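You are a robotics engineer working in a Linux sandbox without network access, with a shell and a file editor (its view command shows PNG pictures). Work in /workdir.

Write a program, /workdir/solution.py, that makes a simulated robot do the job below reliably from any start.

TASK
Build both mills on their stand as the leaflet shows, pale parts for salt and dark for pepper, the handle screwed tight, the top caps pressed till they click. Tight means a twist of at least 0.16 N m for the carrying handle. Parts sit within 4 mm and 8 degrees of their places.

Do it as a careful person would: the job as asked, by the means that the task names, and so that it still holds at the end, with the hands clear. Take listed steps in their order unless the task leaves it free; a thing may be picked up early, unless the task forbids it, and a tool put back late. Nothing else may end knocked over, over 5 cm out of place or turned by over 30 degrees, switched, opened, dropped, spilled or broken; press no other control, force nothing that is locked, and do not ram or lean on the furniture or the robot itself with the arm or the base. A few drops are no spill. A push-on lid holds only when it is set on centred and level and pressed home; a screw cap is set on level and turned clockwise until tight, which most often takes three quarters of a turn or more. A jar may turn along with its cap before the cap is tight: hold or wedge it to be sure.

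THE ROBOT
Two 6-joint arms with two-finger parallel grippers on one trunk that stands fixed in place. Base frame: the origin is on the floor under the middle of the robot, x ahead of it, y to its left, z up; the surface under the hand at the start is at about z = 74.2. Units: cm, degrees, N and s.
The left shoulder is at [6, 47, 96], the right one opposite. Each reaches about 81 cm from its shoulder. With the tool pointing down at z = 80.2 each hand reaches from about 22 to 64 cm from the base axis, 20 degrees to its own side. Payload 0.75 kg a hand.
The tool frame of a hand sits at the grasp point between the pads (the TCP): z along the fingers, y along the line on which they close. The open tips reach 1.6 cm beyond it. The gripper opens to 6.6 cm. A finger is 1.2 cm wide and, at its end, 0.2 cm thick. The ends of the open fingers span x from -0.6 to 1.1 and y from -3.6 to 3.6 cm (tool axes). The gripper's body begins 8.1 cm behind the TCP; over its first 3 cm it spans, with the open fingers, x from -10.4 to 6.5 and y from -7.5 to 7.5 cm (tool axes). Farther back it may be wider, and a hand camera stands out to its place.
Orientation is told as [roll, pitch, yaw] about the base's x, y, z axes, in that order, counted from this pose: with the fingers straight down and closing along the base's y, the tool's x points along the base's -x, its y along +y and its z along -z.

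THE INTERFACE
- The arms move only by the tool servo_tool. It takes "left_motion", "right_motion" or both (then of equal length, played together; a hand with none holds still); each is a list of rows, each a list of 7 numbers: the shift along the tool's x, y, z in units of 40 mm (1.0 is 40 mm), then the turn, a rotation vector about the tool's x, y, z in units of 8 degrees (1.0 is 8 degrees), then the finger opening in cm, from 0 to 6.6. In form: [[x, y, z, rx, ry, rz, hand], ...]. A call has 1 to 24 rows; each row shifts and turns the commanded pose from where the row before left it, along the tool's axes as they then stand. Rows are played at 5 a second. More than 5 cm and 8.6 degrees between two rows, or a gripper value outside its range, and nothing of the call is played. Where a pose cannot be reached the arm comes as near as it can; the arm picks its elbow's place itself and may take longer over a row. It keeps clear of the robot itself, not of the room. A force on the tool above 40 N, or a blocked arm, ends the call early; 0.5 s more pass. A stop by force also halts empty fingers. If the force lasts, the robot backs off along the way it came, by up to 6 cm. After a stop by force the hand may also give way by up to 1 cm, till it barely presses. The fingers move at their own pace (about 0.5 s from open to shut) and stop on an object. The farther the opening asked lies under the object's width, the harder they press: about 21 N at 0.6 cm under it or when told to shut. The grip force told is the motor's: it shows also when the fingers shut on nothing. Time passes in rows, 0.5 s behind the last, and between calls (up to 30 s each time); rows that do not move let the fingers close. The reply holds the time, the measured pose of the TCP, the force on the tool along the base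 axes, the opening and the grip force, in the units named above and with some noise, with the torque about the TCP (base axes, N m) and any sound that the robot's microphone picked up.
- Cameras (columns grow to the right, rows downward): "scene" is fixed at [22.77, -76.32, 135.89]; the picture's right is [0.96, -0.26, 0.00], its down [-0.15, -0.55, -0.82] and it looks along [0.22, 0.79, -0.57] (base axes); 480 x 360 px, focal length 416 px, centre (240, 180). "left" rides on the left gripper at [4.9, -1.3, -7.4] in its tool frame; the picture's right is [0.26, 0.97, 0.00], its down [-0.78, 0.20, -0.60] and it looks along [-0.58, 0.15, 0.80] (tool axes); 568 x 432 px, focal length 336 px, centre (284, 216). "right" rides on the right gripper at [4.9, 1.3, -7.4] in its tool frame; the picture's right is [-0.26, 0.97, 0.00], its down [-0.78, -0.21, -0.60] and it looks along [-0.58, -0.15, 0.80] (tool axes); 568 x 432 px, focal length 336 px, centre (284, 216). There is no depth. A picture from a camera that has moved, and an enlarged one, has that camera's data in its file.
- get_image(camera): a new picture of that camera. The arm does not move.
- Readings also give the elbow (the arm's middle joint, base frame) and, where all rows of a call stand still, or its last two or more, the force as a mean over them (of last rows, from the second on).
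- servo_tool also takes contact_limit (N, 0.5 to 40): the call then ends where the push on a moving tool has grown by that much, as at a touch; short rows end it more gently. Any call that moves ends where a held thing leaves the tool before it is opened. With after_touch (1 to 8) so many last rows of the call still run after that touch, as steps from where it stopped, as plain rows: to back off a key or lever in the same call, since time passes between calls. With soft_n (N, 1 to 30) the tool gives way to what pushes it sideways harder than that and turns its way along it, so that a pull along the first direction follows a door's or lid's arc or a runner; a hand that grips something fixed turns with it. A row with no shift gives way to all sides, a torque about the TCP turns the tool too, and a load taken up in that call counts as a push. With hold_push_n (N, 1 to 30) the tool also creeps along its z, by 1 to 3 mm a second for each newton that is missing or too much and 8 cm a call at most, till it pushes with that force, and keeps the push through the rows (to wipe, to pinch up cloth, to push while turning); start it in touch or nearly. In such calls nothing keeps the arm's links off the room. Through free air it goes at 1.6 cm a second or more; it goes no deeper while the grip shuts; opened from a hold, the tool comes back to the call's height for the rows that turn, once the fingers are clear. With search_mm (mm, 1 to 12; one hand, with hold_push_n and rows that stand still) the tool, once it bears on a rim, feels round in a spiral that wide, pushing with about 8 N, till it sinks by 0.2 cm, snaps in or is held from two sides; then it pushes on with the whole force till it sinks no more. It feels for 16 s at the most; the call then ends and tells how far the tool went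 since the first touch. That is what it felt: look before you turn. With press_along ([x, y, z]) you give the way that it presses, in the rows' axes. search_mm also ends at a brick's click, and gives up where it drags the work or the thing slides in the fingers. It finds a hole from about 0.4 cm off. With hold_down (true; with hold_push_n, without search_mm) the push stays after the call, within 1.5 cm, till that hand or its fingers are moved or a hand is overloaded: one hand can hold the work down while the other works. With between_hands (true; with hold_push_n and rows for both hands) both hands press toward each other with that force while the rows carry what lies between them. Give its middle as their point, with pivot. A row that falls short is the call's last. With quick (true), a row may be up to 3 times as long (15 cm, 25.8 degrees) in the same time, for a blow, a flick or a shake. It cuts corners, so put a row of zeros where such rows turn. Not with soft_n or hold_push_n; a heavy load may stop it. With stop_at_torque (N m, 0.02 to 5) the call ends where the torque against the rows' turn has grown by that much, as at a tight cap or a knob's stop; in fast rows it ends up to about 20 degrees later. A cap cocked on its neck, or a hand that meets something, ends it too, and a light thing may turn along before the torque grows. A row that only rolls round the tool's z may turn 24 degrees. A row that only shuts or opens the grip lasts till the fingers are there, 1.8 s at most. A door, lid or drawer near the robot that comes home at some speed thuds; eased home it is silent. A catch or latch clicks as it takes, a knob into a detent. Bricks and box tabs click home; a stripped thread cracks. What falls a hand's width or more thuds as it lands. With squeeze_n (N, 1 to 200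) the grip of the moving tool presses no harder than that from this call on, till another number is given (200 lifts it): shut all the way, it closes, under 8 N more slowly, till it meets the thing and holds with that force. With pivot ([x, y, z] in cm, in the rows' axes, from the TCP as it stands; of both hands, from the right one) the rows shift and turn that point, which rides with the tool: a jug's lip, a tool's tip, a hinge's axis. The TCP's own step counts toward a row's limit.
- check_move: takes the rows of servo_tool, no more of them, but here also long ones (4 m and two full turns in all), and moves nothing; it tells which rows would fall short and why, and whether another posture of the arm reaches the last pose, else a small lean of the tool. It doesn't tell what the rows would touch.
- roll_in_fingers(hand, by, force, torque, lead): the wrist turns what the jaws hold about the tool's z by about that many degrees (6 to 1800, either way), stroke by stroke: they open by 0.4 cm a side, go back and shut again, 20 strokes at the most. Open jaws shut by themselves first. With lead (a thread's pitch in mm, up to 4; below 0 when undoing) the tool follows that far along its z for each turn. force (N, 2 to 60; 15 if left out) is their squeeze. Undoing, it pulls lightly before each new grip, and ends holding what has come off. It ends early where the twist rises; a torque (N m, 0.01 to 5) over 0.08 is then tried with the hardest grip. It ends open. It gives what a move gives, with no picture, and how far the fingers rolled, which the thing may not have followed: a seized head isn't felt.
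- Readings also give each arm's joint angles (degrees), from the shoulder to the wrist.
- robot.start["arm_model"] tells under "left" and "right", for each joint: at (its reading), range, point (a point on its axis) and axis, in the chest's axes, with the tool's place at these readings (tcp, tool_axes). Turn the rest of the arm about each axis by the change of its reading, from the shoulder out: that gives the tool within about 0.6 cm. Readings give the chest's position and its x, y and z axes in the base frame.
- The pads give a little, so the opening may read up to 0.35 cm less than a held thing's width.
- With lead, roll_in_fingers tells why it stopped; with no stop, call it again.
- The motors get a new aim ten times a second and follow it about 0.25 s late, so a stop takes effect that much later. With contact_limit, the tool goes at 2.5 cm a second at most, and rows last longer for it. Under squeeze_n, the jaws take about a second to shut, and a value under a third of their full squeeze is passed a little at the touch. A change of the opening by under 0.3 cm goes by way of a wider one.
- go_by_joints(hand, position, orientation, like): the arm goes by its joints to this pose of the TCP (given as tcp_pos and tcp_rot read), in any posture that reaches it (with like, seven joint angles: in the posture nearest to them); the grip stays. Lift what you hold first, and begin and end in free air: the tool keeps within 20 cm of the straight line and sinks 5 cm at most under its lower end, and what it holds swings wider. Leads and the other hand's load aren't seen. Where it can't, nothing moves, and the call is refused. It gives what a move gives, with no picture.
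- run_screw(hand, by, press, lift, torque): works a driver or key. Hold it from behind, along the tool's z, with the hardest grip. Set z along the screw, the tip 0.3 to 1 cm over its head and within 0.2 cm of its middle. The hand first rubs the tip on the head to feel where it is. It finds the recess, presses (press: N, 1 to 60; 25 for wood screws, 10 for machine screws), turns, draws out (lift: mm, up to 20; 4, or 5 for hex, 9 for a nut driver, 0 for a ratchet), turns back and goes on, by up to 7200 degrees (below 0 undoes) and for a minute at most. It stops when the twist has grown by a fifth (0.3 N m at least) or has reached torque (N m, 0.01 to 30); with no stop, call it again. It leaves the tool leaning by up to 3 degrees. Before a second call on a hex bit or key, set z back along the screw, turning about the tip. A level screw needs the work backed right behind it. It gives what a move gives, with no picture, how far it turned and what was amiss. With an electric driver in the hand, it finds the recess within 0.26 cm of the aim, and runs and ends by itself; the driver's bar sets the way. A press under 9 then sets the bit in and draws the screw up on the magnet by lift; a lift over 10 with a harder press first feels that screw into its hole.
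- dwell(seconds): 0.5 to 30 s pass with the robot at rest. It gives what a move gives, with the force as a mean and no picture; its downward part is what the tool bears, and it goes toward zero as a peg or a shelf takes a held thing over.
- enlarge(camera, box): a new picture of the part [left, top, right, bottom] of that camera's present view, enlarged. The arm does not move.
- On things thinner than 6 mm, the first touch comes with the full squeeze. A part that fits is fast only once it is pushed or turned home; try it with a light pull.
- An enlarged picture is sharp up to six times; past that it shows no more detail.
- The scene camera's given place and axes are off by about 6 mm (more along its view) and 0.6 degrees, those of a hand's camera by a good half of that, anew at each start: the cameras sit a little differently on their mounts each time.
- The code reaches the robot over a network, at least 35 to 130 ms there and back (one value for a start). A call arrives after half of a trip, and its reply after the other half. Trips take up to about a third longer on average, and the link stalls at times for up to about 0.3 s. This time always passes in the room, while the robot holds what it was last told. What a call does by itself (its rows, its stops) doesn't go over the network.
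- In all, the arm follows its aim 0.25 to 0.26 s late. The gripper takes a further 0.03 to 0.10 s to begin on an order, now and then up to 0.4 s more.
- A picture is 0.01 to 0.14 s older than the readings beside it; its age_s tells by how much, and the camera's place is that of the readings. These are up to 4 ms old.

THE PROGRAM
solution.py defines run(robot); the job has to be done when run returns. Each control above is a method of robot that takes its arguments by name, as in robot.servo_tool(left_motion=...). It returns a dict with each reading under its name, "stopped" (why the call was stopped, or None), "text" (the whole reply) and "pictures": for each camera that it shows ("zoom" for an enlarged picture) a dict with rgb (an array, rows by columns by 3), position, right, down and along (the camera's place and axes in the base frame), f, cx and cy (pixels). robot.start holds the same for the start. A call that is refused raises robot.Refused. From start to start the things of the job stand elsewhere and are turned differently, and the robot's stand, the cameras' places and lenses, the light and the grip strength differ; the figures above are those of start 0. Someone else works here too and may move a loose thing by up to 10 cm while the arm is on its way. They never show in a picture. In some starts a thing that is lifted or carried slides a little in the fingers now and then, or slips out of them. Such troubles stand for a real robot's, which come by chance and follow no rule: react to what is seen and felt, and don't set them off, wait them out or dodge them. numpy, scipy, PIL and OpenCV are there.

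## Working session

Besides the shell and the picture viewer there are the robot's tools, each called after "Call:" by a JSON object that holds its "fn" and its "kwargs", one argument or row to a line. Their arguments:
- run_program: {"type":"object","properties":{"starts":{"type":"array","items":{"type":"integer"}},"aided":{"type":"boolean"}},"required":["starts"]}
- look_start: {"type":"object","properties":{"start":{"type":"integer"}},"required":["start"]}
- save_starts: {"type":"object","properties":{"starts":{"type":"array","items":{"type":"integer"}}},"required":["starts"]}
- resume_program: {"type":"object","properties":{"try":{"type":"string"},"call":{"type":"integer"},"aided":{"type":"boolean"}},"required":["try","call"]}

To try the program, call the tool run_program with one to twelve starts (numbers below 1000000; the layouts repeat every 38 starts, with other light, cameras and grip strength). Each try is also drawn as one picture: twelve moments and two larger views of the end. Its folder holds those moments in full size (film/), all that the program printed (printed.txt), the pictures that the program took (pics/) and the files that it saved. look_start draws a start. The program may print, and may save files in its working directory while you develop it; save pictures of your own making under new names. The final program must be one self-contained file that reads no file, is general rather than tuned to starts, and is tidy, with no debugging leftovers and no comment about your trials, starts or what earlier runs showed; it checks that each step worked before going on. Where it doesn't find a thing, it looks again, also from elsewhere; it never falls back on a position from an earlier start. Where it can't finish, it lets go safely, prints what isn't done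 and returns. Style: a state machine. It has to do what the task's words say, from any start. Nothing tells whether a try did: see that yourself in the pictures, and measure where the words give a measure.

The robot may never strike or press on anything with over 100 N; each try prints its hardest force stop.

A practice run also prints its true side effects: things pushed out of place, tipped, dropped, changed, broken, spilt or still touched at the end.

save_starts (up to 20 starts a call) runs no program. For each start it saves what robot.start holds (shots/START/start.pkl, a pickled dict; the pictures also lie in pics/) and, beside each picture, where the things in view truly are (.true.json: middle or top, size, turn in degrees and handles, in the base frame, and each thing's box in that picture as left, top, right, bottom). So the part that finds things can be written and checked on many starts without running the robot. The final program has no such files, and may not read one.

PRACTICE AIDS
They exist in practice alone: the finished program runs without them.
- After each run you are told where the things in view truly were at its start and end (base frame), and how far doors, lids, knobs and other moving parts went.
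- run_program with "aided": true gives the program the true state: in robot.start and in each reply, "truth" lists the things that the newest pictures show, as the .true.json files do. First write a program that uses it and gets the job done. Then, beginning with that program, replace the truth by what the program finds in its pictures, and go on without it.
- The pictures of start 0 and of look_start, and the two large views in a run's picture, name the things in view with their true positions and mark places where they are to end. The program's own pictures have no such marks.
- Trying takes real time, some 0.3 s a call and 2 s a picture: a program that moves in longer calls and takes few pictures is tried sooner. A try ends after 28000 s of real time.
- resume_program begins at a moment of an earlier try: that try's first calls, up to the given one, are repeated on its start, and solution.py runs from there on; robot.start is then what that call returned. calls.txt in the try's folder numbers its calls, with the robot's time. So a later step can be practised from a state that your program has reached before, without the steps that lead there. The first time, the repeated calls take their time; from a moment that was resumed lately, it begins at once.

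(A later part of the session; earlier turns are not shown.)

Call:
{"fn": "run_program", "kwargs": {
  "starts": [38,39,40,42,43,45,47,50,53,52],
  "aided": true
}}

```text
start 38: the program ran to its end; ended at 1330 s after 908 calls; force stops 0; side effects: none; picture: runs/035_start38/film.png
truly, at the start (base frame, cm): mill stand middle [49.2, -5.5, 76.1], turned -90.0 degrees; mill foot middle [30.3, 2.5, 75.0], turned -44.0 degrees; salt spindle middle [61.5, 0.5, 81.5], turned -90.0 degrees; mill spring middle [39.4, -7.0, 75.1], turned -65.0 degrees; grinding ring middle [30.5, 16.7, 75.6], turned -164.0 degrees; mill barrel middle [60.9, 12.2, 77.6], turned -173.0 degrees; guide collar middle [39.2, 16.7, 75.0], turned -98.0 degrees; salt head middle [51.9, 17.7, 75.7], turned -77.0 degrees; mill foot middle [32.0, -6.5, 75.0], turned -90.0 degrees; pepper spindle middle [61.5, -5.5, 81.5], turned -90.0 degrees; mill spring middle [32.8, -27.1, 75.1], turned 34.0 degrees; grinding ring middle [37.7, -18.3, 75.6], turned 87.0 degrees; mill barrel middle [59.1, -19.6, 77.6], turned -67.0 degrees; guide collar middle [40.0, 1.4, 75.0], turned -4.0 degrees; pepper head middle [49.9, -22.4, 75.7], turned 89.0 degrees; carrying handle middle [62.5, -26.2, 82.4], turned -108.0 degrees
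truly, at the end (base frame, cm): mill stand middle [49.3, -5.5, 76.1], turned -90.0 degrees; mill foot middle [50.0, 1.8, 76.7], turned 23.0 degrees; salt spindle middle [50.0, 1.8, 83.0], turned -104.0 degrees; mill spring middle [49.9, 1.8, 79.4], turned -48.0 degrees; grinding ring middle [49.9, 1.9, 77.6], turned 104.0 degrees; mill barrel middle [50.0, 2.0, 81.1], turned 172.0 degrees; guide collar middle [50.0, 1.9, 84.8], turned -132.0 degrees; salt head middle [50.0, 1.9, 87.2], turned -121.0 degrees; mill foot middle [50.1, -12.9, 76.7], turned -149.0 degrees; pepper spindle middle [50.1, -12.9, 83.0], turned -99.0 degrees; mill spring middle [49.9, -12.9, 79.4], turned 116.0 degrees; grinding ring middle [50.1, -12.8, 77.6], turned 12.0 degrees; mill barrel middle [50.1, -12.8, 81.1], turned -56.0 degrees; guide collar middle [50.1, -12.9, 84.8], turned -21.0 degrees; pepper head middle [50.1, -12.9, 87.2], turned 88.0 degrees; carrying handle middle [50.0, -5.5, 84.8], turned -85.0 degrees

start 39: the program ran to its end; ended at 1488 s after 999 calls; force stops 0; side effects: none; picture: runs/035_start39/film.png
truly, at the start (base frame, cm): mill stand middle [45.8, -7.4, 76.1], turned -88.0 degrees; mill foot middle [34.8, -0.1, 75.0], turned -115.0 degrees; salt spindle middle [63.3, -0.4, 81.5], turned -89.0 degrees; mill spring middle [41.2, 7.2, 75.1], turned -124.0 degrees; grinding ring middle [35.1, 19.2, 75.4], turned -19.0 degrees; mill barrel middle [54.9, 19.5, 77.5], turned 93.0 degrees; guide collar middle [42.3, 12.7, 75.0], turned -92.0 degrees; salt head middle [51.1, 11.3, 75.7], turned -90.0 degrees; mill foot middle [36.0, -8.7, 75.0], turned -80.0 degrees; pepper spindle middle [63.4, -6.4, 81.5], turned -89.0 degrees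; mill spring middle [30.2, -33.0, 75.1], turned 0.0 degrees; grinding ring middle [33.1, 8.5, 75.6], turned -60.0 degrees; mill barrel middle [64.1, -21.6, 77.6], turned -90.0 degrees; guide collar middle [37.5, -23.7, 75.0], turned -98.0 degrees; pepper head middle [55.7, -22.8, 75.7], turned -81.0 degrees; carrying handle middle [57.3, 7.4, 82.4], turned 164.0 degrees
truly, at the end (base frame, cm): mill stand middle [46.2, -7.3, 76.1], turned -93.0 degrees; mill foot middle [47.3, 0.1, 76.7], turned -65.0 degrees; salt spindle middle [47.3, 0.1, 83.0], turned -108.0 degrees; mill spring middle [47.4, 0.0, 79.4], turned -102.0 degrees; grinding ring middle [47.3, 0.2, 77.6], turned -113.0 degrees; mill barrel middle [47.3, 0.1, 81.1], turned 33.0 degrees; guide collar middle [47.2, 0.1, 84.8], turned -77.0 degrees; salt head middle [47.2, 0.1, 87.2], turned -90.0 degrees; mill foot middle [46.7, -14.6, 76.7], turned -82.0 degrees; pepper spindle middle [46.6, -14.7, 83.0], turned -105.0 degrees; mill spring middle [46.5, -14.7, 79.4], turned -17.0 degrees; grinding ring middle [46.6, -14.6, 77.6], turned -147.0 degrees; mill barrel middle [46.6, -14.6, 81.1], turned -29.0 degrees; guide collar middle [46.6, -14.7, 84.8], turned -65.0 degrees; pepper head middle [46.6, -14.6, 87.2], turned -99.0 degrees; carrying handle middle [46.9, -7.3, 84.8], turned 161.0 degrees

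start 40: the program ran to its end; ended at 1341 s after 909 calls; force stops 0; side effects: none; picture: runs/035_start40/film.png
truly, at the start (base frame, cm): mill stand middle [44.2, -0.5, 76.1], turned -90.0 degrees; mill foot middle [41.9, 24.6, 74.9], turned -88.0 degrees; salt spindle middle [55.5, 3.4, 81.5], turned -79.0 degrees; mill spring middle [32.3, -12.9, 75.1], turned -124.0 degrees; grinding ring middle [31.2, 22.2, 75.5], turned -80.0 degrees; mill barrel middle [54.5, 14.0, 77.6], turned 104.0 degrees; guide collar middle [44.0, 17.3, 75.0], turned -86.0 degrees; salt head middle [54.0, 22.0, 75.7], turned 86.0 degrees; mill foot middle [31.3, -0.9, 75.0], turned 117.0 degrees; pepper spindle middle [56.7, -2.5, 81.5], turned -79.0 degrees; mill spring middle [26.6, -9.0, 75.1], turned 130.0 degrees; grinding ring middle [27.5, -19.0, 75.6], turned 139.0 degrees; mill barrel middle [56.1, -20.2, 77.6], turned -77.0 degrees; guide collar middle [38.7, -19.6, 75.0], turned -88.0 degrees; pepper head middle [47.6, -18.0, 75.7], turned -100.0 degrees; carrying handle middle [57.8, -8.4, 83.0], turned -79.0 degrees
truly, at the end (base frame, cm): mill stand middle [44.1, -0.5, 76.1], turned -89.0 degrees; mill foot middle [44.7, 6.9, 76.7], turned -123.0 degrees; mill spring middle [45.1, -7.9, 79.4], turned -179.0 degrees; grinding ring middle [44.8, 6.9, 77.6], turned -31.0 degrees; mill barrel middle [44.7, 6.9, 81.1], turned 131.0 degrees; guide collar middle [44.7, 6.9, 84.8], turned -94.0 degrees; salt head middle [44.7, 6.8, 87.2], turned 58.0 degrees; mill foot middle [45.0, -7.9, 76.7], turned 62.0 degrees; pepper spindle middle [45.0, -7.9, 83.0], turned -88.0 degrees; grinding ring middle [45.0, -7.8, 77.6], turned 42.0 degrees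; mill barrel middle [45.1, -7.9, 81.1], turned -59.0 degrees; guide collar middle [45.0, -7.9, 84.8], turned -73.0 degrees; pepper head middle [45.0, -7.9, 87.2], turned -100.0 degrees; carrying handle middle [44.9, -0.5, 84.8], turned -62.0 degrees; top cap middle [44.7, 6.9, 89.8], turned -140.0 degrees; top cap middle [45.0, -7.9, 89.8], turned -102.0 degrees

start 42: the program ran to its end; ended at 1247 s after 922 calls; force stops 0; side effects: none; picture: runs/035_start42/film.png
truly, at the start (base frame, cm): mill stand middle [49.2, 4.5, 76.1], turned -90.0 degrees; mill foot middle [33.0, 13.7, 75.0], turned -79.0 degrees; salt spindle middle [59.1, 11.2, 81.5], turned -88.0 degrees; mill spring middle [36.4, 6.5, 75.1], turned 51.0 degrees; grinding ring middle [34.8, 28.8, 75.5], turned -48.0 degrees; mill barrel middle [63.1, 20.4, 77.6], turned -160.0 degrees; guide collar middle [43.3, 22.4, 75.0], turned -96.0 degrees; salt head middle [50.6, 30.5, 75.6], turned -150.0 degrees; mill foot middle [37.6, -2.4, 75.0], turned -116.0 degrees; pepper spindle middle [59.2, 5.2, 81.5], turned -88.0 degrees; mill spring middle [35.6, 19.6, 75.1], turned -122.0 degrees; grinding ring middle [34.4, -13.4, 75.6], turned 136.0 degrees; mill barrel middle [61.0, -14.3, 77.6], turned -38.0 degrees; guide collar middle [42.5, -13.0, 75.0], turned -90.0 degrees; pepper head middle [49.8, -11.5, 75.7], turned -90.0 degrees; carrying handle middle [62.1, -7.0, 82.4], turned -1.0 degrees
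truly, at the end (base frame, cm): mill stand middle [49.4, 4.7, 76.1], turned -90.0 degrees; mill foot middle [50.1, 12.1, 76.7], turned -85.0 degrees; salt spindle middle [50.1, 12.1, 83.1], turned -70.0 degrees; mill spring middle [50.2, -2.6, 79.4], turned 38.0 degrees; grinding ring middle [50.1, 12.1, 77.6], turned -84.0 degrees; mill barrel middle [50.1, 12.1, 81.1], turned -163.0 degrees; guide collar middle [50.1, 12.1, 84.8], turned -100.0 degrees; salt head middle [50.1, 12.1, 87.2], turned 172.0 degrees; mill foot middle [50.1, -2.7, 76.7], turned -126.0 degrees; pepper spindle middle [50.1, -2.6, 83.0], turned -159.0 degrees; mill spring middle [50.1, 12.0, 79.5], turned -174.0 degrees; grinding ring middle [50.1, -2.7, 77.6], turned -169.0 degrees; mill barrel middle [50.2, -2.7, 81.1], turned 7.0 degrees; guide collar middle [50.1, -2.6, 84.8], turned -87.0 degrees; pepper head middle [50.1, -2.6, 87.2], turned -83.0 degrees; carrying handle middle [50.1, 4.7, 84.8], turned 34.0 degrees

start 43: the program ran to its end; ended at 1615 s after 927 calls; force stops 0; side effects: none; picture: runs/035_start43/film.png
truly, at the start (base frame, cm): mill stand middle [48.9, -3.8, 76.1], turned -90.0 degrees; mill foot middle [31.5, 2.7, 75.0], turned 93.0 degrees; salt spindle middle [58.7, 1.3, 81.5], turned -72.0 degrees; mill spring middle [32.0, -15.2, 75.1], turned 30.0 degrees; grinding ring middle [35.0, 13.3, 75.6], turned -103.0 degrees; mill barrel middle [60.8, 10.9, 77.6], turned 133.0 degrees; guide collar middle [42.1, 14.1, 75.0], turned -80.0 degrees; salt head middle [51.5, 17.6, 75.7], turned -131.0 degrees; mill foot middle [39.3, 4.7, 75.0], turned -87.0 degrees; pepper spindle middle [60.6, -4.4, 81.5], turned -72.0 degrees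; mill spring middle [38.5, -13.9, 75.1], turned -104.0 degrees; grinding ring middle [29.8, -22.5, 75.6], turned 15.0 degrees; mill barrel middle [61.1, -20.4, 77.6], turned -68.0 degrees; guide collar middle [35.5, -6.3, 75.0], turned 58.0 degrees; pepper head middle [37.0, -23.6, 75.7], turned 4.0 degrees; carrying handle middle [50.3, -22.9, 82.4], turned -39.0 degrees
truly, at the end (base frame, cm): mill stand middle [48.9, -3.7, 76.1], turned -90.0 degrees; mill foot middle [49.6, -11.0, 76.7], turned 48.0 degrees; salt spindle middle [52.0, 8.9, 78.3], turned -28.0 degrees; mill spring middle [32.0, -15.2, 75.1], turned 30.0 degrees; grinding ring middle [35.0, 13.3, 75.6], turned -103.0 degrees; mill barrel middle [60.8, 10.9, 77.6], turned 133.0 degrees; guide collar middle [42.1, 14.1, 75.0], turned -80.0 degrees; salt head middle [51.5, 17.6, 75.7], turned -131.0 degrees; mill foot middle [49.7, 3.6, 76.7], turned -80.0 degrees; pepper spindle middle [60.6, -4.4, 81.5], turned -72.0 degrees; mill spring middle [38.5, -13.9, 75.1], turned -104.0 degrees; grinding ring middle [29.8, -22.5, 75.6], turned 15.0 degrees; mill barrel middle [61.1, -20.4, 77.6], turned -68.0 degrees; guide collar middle [35.5, -6.3, 75.0], turned 58.0 degrees; pepper head middle [37.0, -23.6, 75.7], turned 4.0 degrees; carrying handle middle [49.7, -3.8, 84.8], turned -23.0 degrees

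start 45: the program ran to its end; ended at 1346 s after 948 calls; force stops 0; side effects: none; picture: runs/035_start45/film.png
truly, at the start (base frame, cm): mill stand middle [49.5, -6.6, 76.1], turned -86.0 degrees; mill foot middle [33.6, 0.1, 75.0], turned -136.0 degrees; salt spindle middle [60.5, -0.3, 81.5], turned -73.0 degrees; mill spring middle [38.4, -7.1, 75.1], turned 23.0 degrees; grinding ring middle [63.6, 16.1, 75.5], turned -13.0 degrees; mill barrel middle [59.8, 8.9, 77.6], turned -89.0 degrees; guide collar middle [40.6, 16.2, 75.0], turned -22.0 degrees; salt head middle [52.4, 19.7, 75.6], turned -49.0 degrees; mill foot middle [32.0, -15.5, 75.0], turned -97.0 degrees; pepper spindle middle [62.3, -6.0, 81.5], turned -73.0 degrees; mill spring middle [38.3, -14.2, 75.1], turned 49.0 degrees; grinding ring middle [33.7, -22.4, 75.6], turned -2.0 degrees; mill barrel middle [64.6, -20.1, 77.6], turned -85.0 degrees; guide collar middle [40.9, -25.1, 75.0], turned -94.0 degrees; pepper head middle [53.4, -24.5, 75.7], turned -125.0 degrees; carrying handle middle [48.6, 11.0, 82.4], turned -115.0 degrees
truly, at the end (base frame, cm): mill stand middle [49.4, -6.5, 76.1], turned -86.0 degrees; mill foot middle [49.7, 0.8, 76.7], turned -104.0 degrees; salt spindle middle [49.6, 0.8, 83.0], turned -73.0 degrees; mill spring middle [49.6, 0.7, 79.4], turned -17.0 degrees; grinding ring middle [49.6, 0.9, 77.6], turned -4.0 degrees; mill barrel middle [49.6, 0.8, 81.1], turned -121.0 degrees; guide collar middle [49.6, 0.9, 84.8], turned 4.0 degrees; salt head middle [49.6, 0.9, 87.2], turned -95.0 degrees; mill foot middle [50.7, -13.9, 76.7], turned -150.0 degrees; pepper spindle middle [50.6, -13.8, 83.0], turned -142.0 degrees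; mill spring middle [50.6, -13.8, 79.4], turned 109.0 degrees; grinding ring middle [50.6, -13.8, 77.6], turned 4.0 degrees; mill barrel middle [50.6, -13.8, 81.1], turned -102.0 degrees; guide collar middle [50.6, -13.8, 84.8], turned -79.0 degrees; pepper head middle [50.5, -13.8, 87.2], turned -134.0 degrees; carrying handle middle [50.1, -6.5, 84.8], turned -125.0 degrees

start 47: the program ran to its end; ended at 2433 s after 1672 calls; force stops 0; side effects: ml top0 on the floor; picture: runs/035_start47/film.png
truly, at the start (base frame, cm): mill stand middle [50.5, 4.8, 76.1], turned -94.0 degrees; mill foot middle [32.9, 9.2, 75.0], turned 72.0 degrees; salt spindle middle [63.0, 10.4, 81.5], turned -92.0 degrees; mill spring middle [35.0, 15.6, 75.1], turned -67.0 degrees; grinding ring middle [34.8, 20.6, 75.6], turned -83.0 degrees; mill barrel middle [63.9, 19.6, 77.6], turned 13.0 degrees; guide collar middle [43.5, 26.9, 74.9], turned -74.0 degrees; salt head middle [55.3, 23.2, 75.7], turned -90.0 degrees; mill foot middle [34.3, -8.4, 75.0], turned -96.0 degrees; pepper spindle middle [62.8, 4.4, 81.5], turned -92.0 degrees; mill spring middle [34.8, -2.7, 75.1], turned 154.0 degrees; grinding ring middle [34.2, -16.1, 75.6], turned -94.0 degrees; mill barrel middle [65.8, -11.7, 77.6], turned 16.0 degrees; guide collar middle [41.7, -14.8, 75.0], turned -100.0 degrees; pepper head middle [53.4, -12.2, 75.7], turned -71.0 degrees; carrying handle middle [62.5, -1.6, 83.0], turned -92.0 degrees
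truly, at the end (base frame, cm): mill stand middle [51.4, 4.5, 76.1], turned -88.0 degrees; mill foot middle [52.1, 11.9, 76.7], turned 124.0 degrees; salt spindle middle [52.2, 11.9, 83.1], turned -83.0 degrees; mill spring middle [52.2, 11.8, 79.5], turned -54.0 degrees; grinding ring middle [52.2, 11.9, 77.6], turned -59.0 degrees; mill barrel middle [52.2, 11.9, 81.1], turned 1.0 degrees; guide collar middle [52.3, 11.8, 84.8], turned -112.0 degrees; salt head middle [52.3, 11.9, 87.2], turned -81.0 degrees; mill foot middle [52.4, -2.7, 76.7], turned -146.0 degrees; pepper spindle middle [52.3, -2.8, 83.1], turned -65.0 degrees; mill spring middle [52.4, -2.6, 79.5], turned 50.0 degrees; grinding ring middle [52.4, -2.7, 77.6], turned -108.0 degrees; mill barrel middle [52.4, -2.7, 81.1], turned 38.0 degrees; guide collar middle [52.4, -2.8, 84.8], turned -126.0 degrees; pepper head middle [52.3, -2.9, 87.2], turned -75.0 degrees; carrying handle middle [52.2, 4.5, 84.8], turned -67.0 degrees

start 50: the program ran to its end; ended at 1375 s after 973 calls; force stops 0; side effects: none; picture: runs/035_start50/film.png
truly, at the start (base frame, cm): mill stand middle [48.2, -5.4, 76.1], turned -90.0 degrees; mill foot middle [32.7, -1.5, 75.0], turned -87.0 degrees; salt spindle middle [65.7, -0.3, 81.5], turned -91.0 degrees; mill spring middle [39.8, -4.3, 75.1], turned 145.0 degrees; grinding ring middle [32.0, 14.4, 75.6], turned -86.0 degrees; mill barrel middle [59.9, 11.6, 77.6], turned 82.0 degrees; guide collar middle [40.5, 13.5, 75.0], turned -83.0 degrees; salt head middle [51.4, 11.0, 75.7], turned -84.0 degrees; mill foot middle [35.5, -14.8, 75.0], turned -146.0 degrees; pepper spindle middle [65.7, -6.3, 81.5], turned -91.0 degrees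; mill spring middle [39.3, 0.4, 75.1], turned -6.0 degrees; grinding ring middle [32.5, -25.8, 75.6], turned -74.0 degrees; mill barrel middle [62.9, -20.2, 77.6], turned 168.0 degrees; guide collar middle [43.6, -22.0, 75.0], turned -94.0 degrees; pepper head middle [53.5, -22.0, 75.7], turned -76.0 degrees; carrying handle middle [56.7, -3.7, 82.4], turned -171.0 degrees
truly, at the end (base frame, cm): mill stand middle [48.2, -5.4, 76.1], turned -90.0 degrees; mill foot middle [49.0, 1.9, 76.7], turned -35.0 degrees; salt spindle middle [48.9, 1.9, 83.1], turned -121.0 degrees; mill spring middle [48.9, -12.8, 79.4], turned 138.0 degrees; grinding ring middle [48.9, 1.9, 77.6], turned -81.0 degrees; mill barrel middle [48.9, 1.9, 81.1], turned 70.0 degrees; guide collar middle [48.8, 1.9, 84.8], turned -84.0 degrees; salt head middle [48.8, 1.9, 87.2], turned -82.0 degrees; mill foot middle [49.0, -12.8, 76.7], turned 165.0 degrees; pepper spindle middle [49.0, -12.8, 83.0], turned -76.0 degrees; mill spring middle [48.8, 1.8, 79.5], turned 54.0 degrees; grinding ring middle [48.9, -12.8, 77.6], turned 7.0 degrees; mill barrel middle [48.9, -12.7, 81.1], turned 171.0 degrees; guide collar middle [48.9, -12.8, 84.8], turned -90.0 degrees; pepper head middle [48.9, -12.8, 87.2], turned -107.0 degrees; carrying handle middle [49.0, -5.4, 84.8], turned -165.0 degrees

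start 53: the program ran to its end; ended at 1494 s after 1027 calls; force stops 0; side effects: none; picture: runs/035_start53/film.png
truly, at the start (base frame, cm): mill stand middle [49.8, -3.8, 76.1], turned -88.0 degrees; mill foot middle [38.3, -2.3, 75.0], turned -136.0 degrees; salt spindle middle [60.2, 0.7, 81.5], turned -81.0 degrees; mill spring middle [29.8, -5.8, 75.1], turned -79.0 degrees; grinding ring middle [32.1, 9.9, 75.6], turned -88.0 degrees; mill barrel middle [62.1, 13.0, 77.6], turned -15.0 degrees; guide collar middle [39.6, 12.8, 75.0], turned -16.0 degrees; salt head middle [52.4, 16.5, 75.7], turned -125.0 degrees; mill foot middle [36.2, -12.5, 75.0], turned 109.0 degrees; pepper spindle middle [61.2, -5.2, 81.5], turned -81.0 degrees; mill spring middle [33.0, 4.1, 75.1], turned 35.0 degrees; grinding ring middle [33.9, -25.1, 75.6], turned 49.0 degrees; mill barrel middle [58.6, -23.7, 77.6], turned -88.0 degrees; guide collar middle [43.4, -25.0, 75.0], turned -93.0 degrees; pepper head middle [51.5, -21.7, 75.7], turned -90.0 degrees; carrying handle middle [63.2, -16.0, 82.4], turned -147.0 degrees
truly, at the end (base frame, cm): mill stand middle [50.0, -3.8, 76.1], turned -89.0 degrees; mill foot middle [50.7, 3.5, 76.7], turned -116.0 degrees; salt spindle middle [50.6, 3.5, 83.0], turned -42.0 degrees; mill spring middle [50.8, -10.9, 79.4], turned -162.0 degrees; grinding ring middle [50.7, 3.5, 77.6], turned -6.0 degrees; mill barrel middle [50.6, 3.5, 81.1], turned -29.0 degrees; guide collar middle [50.6, 3.6, 84.8], turned -25.0 degrees; salt head middle [50.6, 3.5, 87.2], turned -146.0 degrees; mill foot middle [50.8, -11.1, 76.7], turned 123.0 degrees; pepper spindle middle [50.7, -11.1, 83.0], turned -135.0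 degrees; mill spring middle [50.6, 3.6, 79.4], turned 119.0 degrees; grinding ring middle [50.9, -11.1, 77.6], turned 122.0 degrees; mill barrel middle [50.8, -11.2, 81.1], turned -73.0 degrees; guide collar middle [50.7, -11.1, 84.8], turned -74.0 degrees; pepper head middle [50.7, -11.1, 87.2], turned -90.0 degrees; carrying handle middle [50.7, -3.8, 84.8], turned -134.0 degrees

start 52: the program ran to its end; ended at 1371 s after 942 calls; force stops 0; side effects: none; picture: runs/035_start52/film.png
truly, at the start (base frame, cm): mill stand middle [50.3, -3.3, 76.1], turned -90.0 degrees; mill foot middle [37.6, 1.9, 75.0], turned -61.0 degrees; salt spindle middle [63.0, -0.6, 81.5], turned -93.0 degrees; mill spring middle [30.2, 2.1, 75.1], turned 119.0 degrees; grinding ring middle [31.9, 17.0, 75.5], turned 131.0 degrees; mill barrel middle [59.9, 14.9, 77.6], turned 55.0 degrees; guide collar middle [40.7, 16.5, 75.0], turned -52.0 degrees; salt head middle [50.1, 14.1, 75.7], turned -10.0 degrees; mill foot middle [32.7, -8.9, 75.0], turned 136.0 degrees; pepper spindle middle [62.7, -6.6, 81.5], turned -93.0 degrees; grinding ring middle [34.9, -19.1, 75.6], turned 169.0 degrees; mill barrel middle [60.1, -21.8, 77.6], turned 129.0 degrees; guide collar middle [42.5, -22.0, 75.0], turned -90.0 degrees; pepper head middle [51.1, -25.3, 75.7], turned -177.0 degrees; carrying handle middle [62.3, -12.6, 83.0], turned -93.0 degrees; top cap middle [53.3, -19.2, 75.0], turned 152.0 degrees
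truly, at the end (base frame, cm): mill stand middle [50.2, -3.4, 76.1], turned -90.0 degrees; mill foot middle [51.0, 4.0, 76.7], turned -50.0 degrees; grinding ring middle [51.1, 4.0, 77.6], turned 52.0 degrees; mill barrel middle [51.1, 4.0, 81.1], turned 13.0 degrees; guide collar middle [51.0, 4.0, 84.8], turned -45.0 degrees; salt head middle [50.9, 4.0, 87.2], turned -16.0 degrees; mill foot middle [50.9, -10.7, 76.7], turned 68.0 degrees; pepper spindle middle [50.9, -10.7, 83.0], turned -124.0 degrees; mill spring middle [50.8, -10.6, 79.4], turned 115.0 degrees; grinding ring middle [50.9, -10.7, 77.6], turned 93.0 degrees; mill barrel middle [50.9, -10.7, 81.1], turned 143.0 degrees; guide collar middle [50.8, -10.7, 84.8], turned -76.0 degrees; pepper head middle [50.8, -10.8, 87.2], turned -166.0 degrees; carrying handle middle [51.0, -3.4, 84.8], turned -84.0 degrees; top cap middle [50.9, -10.7, 89.8], turned 141.0 degrees; top cap middle [51.0, 4.0, 89.8], turned -130.0 degrees
```

```bash
cd /workdir; for d in runs/035_*; do echo "== $d"; grep "PRINT\|!!\|END\|BEARS.*False" $d/out.txt | cut -c1-170; done
```

```text
== runs/035_start38
   !! 862 servo_tool None snap
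   !! 898 servo_tool None snap
PRINT Both mills are built, the handle is tight and the caps are home.
END 908 0 09:02:33
== runs/035_start39
PRINT Trouble in 'approach': the barrel is not seen where it should be
   !! 958 servo_tool None snap
   !! 986 servo_tool None snap
PRINT Both mills are built, the handle is tight and the caps are home.
END 999 0 09:07:23
== runs/035_start40
   !! 865 servo_tool None snap
   !! 895 servo_tool None snap
PRINT Both mills are built, the handle is tight and the caps are home.
END 909 0 09:03:59
== runs/035_start42
   !! 880 servo_tool None snap
   !! 910 servo_tool None snap
PRINT Both mills are built, the handle is tight and the caps are home.
END 922 0 09:00:19
== runs/035_start43
PRINT Trouble in 'carry': the spindle slipped out
   BEARS 458 spindle [39.91 24.32 74.15] tilt 0 [0.4  0.25 0.15 0.22 0.25 0.29 0.26] False
   BEARS 473 spindle [73.28  0.4  74.15] tilt 0 [0.2  0.25 0.1  0.18] False
   BEARS 482 spindle [70.66 10.75 74.15] tilt 0 [0.2  0.3  0.21 0.39 0.21] False
   BEARS 493 spindle [49.65  3.73 76.37] tilt 0 [0.43 0.24 0.28 0.22 0.28 0.22 0.32] False
   BEARS 508 spindle [49.65  4.22 77.87] tilt 0 [0.33 0.32 0.24 0.26 0.27 0.23 0.29] False
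   BEARS 523 spindle [49.87  3.98 80.02] tilt 1 [0.34 0.15 0.17 0.15 0.18 0.24 0.14] False
PRINT Trouble in 'choose': no spindle is found
   BEARS 593 spindle [39.84 23.83 74.75] tilt 0 [0.37 0.23 0.18 0.18 0.3  0.21 0.26] False
PRINT Trouble in 'choose': no spindle is found
PRINT Trouble in 'choose': no spindle is found
   BEARS 718 spindle [ 35.72 -32.82  74.75] tilt 0 [0.23 0.2  0.23 0.2  0.2 ] False
   BEARS 729 spindle [39.91 24.04 74.15] tilt 0 [0.4  0.28 0.18 0.17 0.26 0.22 0.26] False
   BEARS 744 spindle [72.82  0.26 74.15] tilt 0 [0.3  0.26 0.11 0.17 0.22] False
PRINT Trouble in 'choose': no spindle is found
   BEARS 808 spindle [73.74 -9.71 74.15] tilt 0 [0.35 0.21 0.24 0.24 0.33] False
   BEARS 819 spindle [39.91 23.9  74.15] tilt 0 [0.4  0.26 0.21 0.18 0.26 0.21 0.24] False
   BEARS 834 spindle [ 35.72 -32.61  74.15] tilt 0 [0.21 0.18 0.18 0.2  0.18] False
PRINT Trouble in 'choose': no spindle is found
   BEARS 900 spindle [70.53 10.75 74.15] tilt 0 [0.25 0.3  0.2  0.39 0.21] False
   BEARS 911 spindle [39.91 24.16 74.15] tilt 0 [0.4  0.24 0.17 0.15 0.27 0.22 0.27] False
PRINT Trouble in 'choose': no spindle is found
PRINT Not done: salt spindle, pepper spindle, salt spring, pepper spring, salt ring, pepper ring, salt barrel, pepper barrel, salt collar, pepper collar, salt head, peppe
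END 927 14 09:05:55
== runs/035_start45
   !! 905 servo_tool None snap
   !! 937 servo_tool None snap
PRINT Both mills are built, the handle is tight and the caps are home.
END 948 0 09:02:01
== runs/035_start47
   !! 862 servo_tool stopped in row 8 (right hand): the held thing left the tool; the commanded pose is now the measured one None
PRINT Trouble in 'carry': stopped in row 8 (right hand): the held thing left the tool; the commanded pose is now the measured one
   !! 1028 servo_tool None snap
   !! 1050 servo_tool stopped in row 8 (right hand): the held thing left the tool; the commanded pose is now the measured one thud, thud, thud
PRINT Trouble in 'carry': stopped in row 8 (right hand): the held thing left the tool; the commanded pose is now the measured one
   BEARS 1097 cap [ 36.13 -22.65  75.  ] tilt 90 [0.   0.25 0.32 0.24 0.27 0.22 0.24] False
   BEARS 1112 cap [ 34.81 -22.91  74.15] tilt 0 [0.   0.35 0.4  0.33 0.42 0.39 0.44] False
   BEARS 1127 cap [ 36.06 -22.88  75.  ] tilt 90 [0.   0.28 0.36 0.28 0.53 0.28 0.24] False
   BEARS 1142 cap [ 36.2  -22.81  75.  ] tilt 90 [0.   0.34 0.3  0.54 0.21 0.22 0.24] False
   BEARS 1157 cap [ 35.97 -23.02  75.  ] tilt 90 [0.   0.3  0.31 0.22 0.39 0.25 0.27] False
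   BEARS 1172 cap [69.03 29.88 74.15] tilt 0 [0.32 0.18 0.35 0.43] False
   BEARS 1180 cap [ 33.64 -22.81  75.  ] tilt 90 [0.   0.31 0.26 0.24 0.22 0.19 0.25] False
   BEARS 1195 cap [ 35.9  -22.47  75.  ] tilt 90 [0.   0.25 0.31 0.36 0.53 0.34 0.3 ] False
   BEARS 1210 cap [ 54.38 -40.16  74.15] tilt 0 [0.   0.32 0.24 0.11] False
PRINT Trouble in 'choose': no cap is found
   BEARS 1260 cap [ 34.81 -22.91  74.15] tilt 0 [0.   0.36 0.4  0.33 0.41 0.45 0.43] False
   BEARS 1275 cap [ 44.78 -40.    74.15] tilt 0 [0.   0.3  0.29 0.29] False
   BEARS 1283 cap [69.36 30.16 74.15] tilt 0 [0.16 0.16 0.28 0.42] False
   BEARS 1291 cap [ 54.36 -40.16  74.15] tilt 0 [0.   0.32 0.24 0.1 ] False
PRINT Trouble in 'choose': no cap is found
   BEARS 1343 cap [ 34.81 -22.91  74.15] tilt 0 [0.   0.38 0.41 0.33 0.42 0.42 0.44] False
   BEARS 1358 cap [65.58 40.45 74.15] tilt 0 [0.29 0.25 0.28 0.24] False
   BEARS 1366 cap [69.08 29.95 74.15] tilt 0 [0.32 0.13 0.34 0.42] False
   BEARS 1374 cap [ 44.72 -40.25  74.15] tilt 0 [0.   0.27 0.32 0.14] False
   BEARS 1382 cap [ 54.15 -39.55  74.15] tilt 0 [0.   0.33 0.26 0.14] False
PRINT Trouble in 'choose': no cap is found
   BEARS 1432 cap [ 34.81 -22.91  74.15] tilt 0 [0.   0.37 0.38 0.34 0.41 0.46 0.35] False
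   BEARS 1447 cap [ 44.78 -40.11  74.15] tilt 0 [0.   0.3  0.31 0.28] False
   BEARS 1455 cap [69.45 30.02 74.15] tilt 0 [0.14 0.17 0.26 0.46] False
   BEARS 1463 cap [ 54.36 -40.11  74.15] tilt 0 [0.   0.32 0.24 0.1 ] False
   BEARS 1471 cap [37.   34.84 74.15] tilt 0 [0.29 0.3  0.28 0.27 0.3 ] False
PRINT Trouble in 'choose': no cap is found
   BEARS 1524 cap [ 34.81 -22.91  74.15] tilt 0 [0.   0.38 0.39 0.35 0.41 0.4  0.44] False
   BEARS 1539 cap [69.1  30.04 74.15] tilt 0 [0.29 0.15 0.28 0.44] False
   BEARS 1547 cap [ 54.22 -39.79  74.15] tilt 0 [0.   0.32 0.18 0.1 ] False
   BEARS 1555 cap [36.02 40.15 74.15] tilt 0 [0.   0.46 0.39 0.41] False
   BEARS 1563 cap [ 44.78 -39.42  74.15] tilt 0 [0.   0.32 0.29 0.29] False
PRINT Trouble in 'choose': no cap is found
   BEARS 1613 cap [ 34.81 -22.91  74.15] tilt 0 [0.   0.37 0.4  0.35 0.42 0.4  0.42] False
   BEARS 1628 cap [69.22 29.95 74.15] tilt 0 [0.18 0.15 0.28 0.41] False
   BEARS 1636 cap [ 44.8  -40.04  74.15] tilt 0 [0.   0.29 0.28 0.28] False
   BEARS 1644 cap [ 54.62 -40.78  74.15] tilt 0 [0.   0.12 0.13 0.11] False
   BEARS 1652 cap [39.98 32.97 74.15] tilt 0 [0.29 0.29 0.31 0.3  0.3 ] False
   BEARS 1663 cap [ 54.22 -39.77  74.15] tilt 0 [0.   0.33 0.25 0.17] False
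PRINT Trouble in 'choose': no cap is found
PRINT Not done: pepper cap
END 1672 1 09:29:25
== runs/035_start50
PRINT Trouble in 'approach': the spring is not seen where it should be
   !! 931 servo_tool None snap
   !! 964 servo_tool None snap
PRINT Both mills are built, the handle is tight and the caps are home.
END 973 0 09:04:32
== runs/035_start52
   !! 897 servo_tool None snap
PRINT No click was heard, but the pepper cap lies flush after a hard press.
PRINT Both mills are built, the handle is tight and the caps are home.
END 942 0 09:03:37
== runs/035_start53
PRINT Trouble in 'approach': the spring is not seen where it should be
   !! 982 servo_tool None snap
   !! 1016 servo_tool None snap
PRINT Both mills are built, the handle is tight and the caps are home.
END 1027 0 09:07:13
```

```bash
cd /workdir; grep -n -B22 -A4 "slipped out" runs/035_start43/out.txt | cut -c1-260; echo; grep -n -B16 -A4 "thud" runs/035_start47/out.txt | cut -c1-420 | head -40
```

```text
338-382 lower ('foot', 'pepper') t=582 real=856 cpu=84
339-382 centre ('foot', 'pepper') t=582 real=856 cpu=84
340-383 release ('foot', 'pepper') t=583 real=857 cpu=84
341-      play 386 r 5 err [-0.01  0.04 -0.41] [-0.03  0.47  0.22 -0.4  -0.94  0.42] F [10.3, 8.0, -6.7] M [0.23, -0.21, 0.13] w 6.59 0.1
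342-386 inspect ('foot', 'pepper') t=586 real=861 cpu=84
343-   see 388 x1 0.61 rl foot:0.65(341)/0.61(253) moved [-0.02 -0.03 -0.01] tilt 1.1 true [49.6, -11.0, 76.7] tilt 0 err [-0.06  0.34  0.05]
344-388 choose ('spindle', 'salt') t=586 real=864 cpu=84
345-   plan left spindle [58.57  1.83 74.54] lean 40 heading -61  [('ring', ('ring', 'pepper'))]
346-388 approach ('spindle', 'salt') t=586 real=865 cpu=85
347-      play 389 r 17 err [-0.16 -0.08  0.17] [ 0.03 -0.7   0.17  0.07  0.04  0.38] F [6.8, 6.8, 4.1] M [0.14, -0.27, -0.06] w 6.59 0.1
348-      play 390 l 21 err [-0.06 -0.04 -0.04] [-0.06  0.14 -0.29  0.24  0.41 -0.43] F [-1.5, 1.6, 4.0] M [0.11, 0.31, -0.08] w 2.81 0.0
349-   see 391 x1 0.65 l spindle:0.65(53) moved [-0.02 -0.02 -0.06] tilt 0.1 true [58.7, 1.3, 81.5] tilt 0 err [-0.16  0.5  -0.22]
350-      play 392 l 6 err [-0.06 -0.1   0.29] [-0.05 -0.01 -0.58  0.09  0.75 -0.3 ] F [-15.9, 11.9, 1.1] M [-0.05, 0.01, 0.0] w 2.81 0.1
351-   see 393 x1 0.66 l spindle:0.66(57) moved [ 0.   -0.04  0.23] tilt 0.2 true [58.7, 1.3, 81.5] tilt 0 err [-0.12  0.46  0.01]
352-393 grasp ('spindle', 'salt') t=599 real=876 cpu=86
353-      play 395 l 4 err [ 0.05 -0.09  0.16] [-0.02  0.17 -0.63  0.08  0.39 -0.28] F [-6.8, 5.5, 1.8] M [0.07, 0.17, -0.08] w 2.81 0.2
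354-      play 396 l 2 err [ 0.03 -0.07 -0.01] [-0.07  0.02  0.06  0.03 -0.35  0.08] F [-1.6, 0.4, 2.5] M [-0.15, -0.19, 0.14] w 2.81 0.1
355-   settle 395 +1 [ 0.05 -0.11  0.15] -> [ 0.04 -0.08 -0.01] [ 0.04 -0.15 -0.21] True
356-      play 398 l 6 err [-0.19  0.23 -1.19] [ 0.05  0.2   1.5  -0.13 -0.69  0.31] F [-1.6, 0.3, -7.2] M [-0.2, -0.18, 0.12] w 0.47 30.7
357-398 carry ('spindle', 'salt') t=606 real=882 cpu=86
358-   TEXT t: 608.9 | left_tcp_pos: [49.78, 3.29, 92.33] | left_tcp_rot: [0.2, -41.9, -46.0] | left_ft_force: [2.4, -0.6, 4.7] | left_ft_torque: [0.17, 0.22, 0.0] | left_width: 0.2 | left_grasp_force: 31.0 | left_joint angles: [44.8, 31.4, 0.0, 80.6, 1.5, 26.
359-      play 399 l 11 err [-0.04 -0.11  0.73] [-0.19 -0.7   0.09  0.59 -0.15 -0.37] F [2.4, -0.6, 4.7] M [0.17, 0.22, 0.0] w 0.2 31.0
360:PRINT Trouble in 'carry': the spindle slipped out
361-399 recover ('spindle', 'salt') t=609 real=885 cpu=86
362-      play 403 l 6 err [ 0.04 -0.01  0.03] [-0.1  -0.03  0.08  0.79 -0.26 -0.75] F [11.1, -10.2, -2.2] M [-0.23, -0.16, -0.03] w 2.8 0.0
363-403 survey ('spindle', 'salt') t=614 real=891 cpu=86
364-      play 404 l 16 err [-0.24 -0.27  0.14] [-0.14 -0.61  0.23 -0.91 -0.41  0.77] F [5.9, -5.0, 3.6] M [-0.12, -0.25, 0.02] w 6.58 0.0

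1007-1036 inspect ('cap', 'salt') t=1417 real=2252 cpu=195
1008-   see 1039 x1 0.73 lrs cap:0.78(77)/0.76(66)/0.79(58) moved [-0.03  0.06 -0.1 ] tilt 0.9 
1009-1039 choose ('cap', 'pepper') t=1417 real=2256 cpu=196
1010-   plan right cap [ 27.39 -22.78  74.13] lean 20 heading 129  []
1011-1039 approach ('cap', 'pepper') t=1417 real=2257 cpu=197
1012-      play 1040 l 15 err [-0.37  0.06  0.24] [-0.79 -1.36  0.51  0.38 -0.13 -0.76] F [5.3, -5.7, 3.2] M [-0.2, -0.17, 0.0] w 6.6 0.0
1013-      play 1041 r 14 err [-0.    0.28 -0.31] [ 0.32  0.49  0.15  0.8  -1.06 -0.67] F [6.7, 5.7, -5.5] M [-0.03, -0.27, -0.02] w 3.89 0.0
1014-   see 1042 x2 0.51 r cap:0.51(57) moved [-0.06  0.06 -0.  ] tilt 0.7 
1015-      play 1043 r 5 err [-0.03 -0.01 -0.22] [-0.02  0.38  0.05  0.36 -0.29 -0.21] F [0.0, -0.4, 3.8] M [-0.01, -0.01, 0.05] w 3.89 0.0
1016-   see 1044 x3 0.69 r cap:0.71(75) moved [-0.02  0.    0.01] tilt 4.2 
1017-1044 grasp ('cap', 'pepper') t=1428 real=2271 cpu=197
1018-      play 1046 r 3 err [ 0.19 -0.02  0.02] [-0.23  0.17 -0.45 -0.58  0.45  0.36] F [3.0, 1.2, 4.0] M [-0.08, 0.18, 0.12] w 3.89 0.0
1019-      play 1047 r 2 err [-0.14  0.02 -0.08] [ 0.09  0.11  0.15  0.44 -0.08 -0.69] F [1.9, 1.7, 3.0] M [-0.04, -0.18, 0.04] w 3.89 0.0
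1020-   settle 1046 +1 [ 0.2  -0.02  0.02] -> [-0.14  0.03 -0.08] [0.08 0.05 0.42] True
1021-      play 1049 r 5 err [-0.14 -0.04 -0.11] [ 0.03  0.12  0.18  0.25 -0.05 -0.31] F [-1.7, -0.6, -7.8] M [0.1, -0.23, -0.12] w 1.53 25.3
1022-1049 carry ('cap', 'pepper') t=1435 real=2278 cpu=198
1023:   !! 1050 servo_tool stopped in row 8 (right hand): the held thing left the tool; the commanded pose is now the measured one thud, thud, thud
1024:   TEXT t: 1436.8 | left_tcp_pos: [24.67, 33.09, 104.67] | left_tcp_rot: [4.8, -18.0, -43.2] | left_ft_force: [1.9, -0.8, 2.9] | left_ft_torque: [0.15, 0.21, 0.02] | left_width: 6.6 | left_grasp_force: 0.0 | left_joint angles: [40.0, -36.4, 0.0, 126.5, -4.0, 71.7, -1.9] | left_elbow: [-3.76, 55.22, 123.56] | right_tcp_pos: [27.51, -21.99, 88.11] | right_tcp_rot: [-4.6, -15.9, 131.5] | right_ft_force: [7.6, 5.9, 
1025-      play 1050 r 22 err [-25.22 -19.78  -5.98] [  -5.32  -52.62  100.01   23.92  -28.33 -103.63] F [7.6, 5.9, -2.3] M [-0.17, 0.15, 0.12] w 0.02 19.8
1026-PRINT Trouble in 'carry': stopped in row 8 (right hand): the held thing left the tool; the commanded pose is now the measured one
1027-1050 recover ('cap', 'pepper') t=1437 real=2282 cpu=198
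1028-      play 1054 r 6 err [-0.08 -0.21  0.31] [-0.29 -0.89  0.41  0.12  0.12 -0.07] F [-1.1, 1.0, -6.6] M [0.21, -0.16, -0.1] w 3.89 0.1
```

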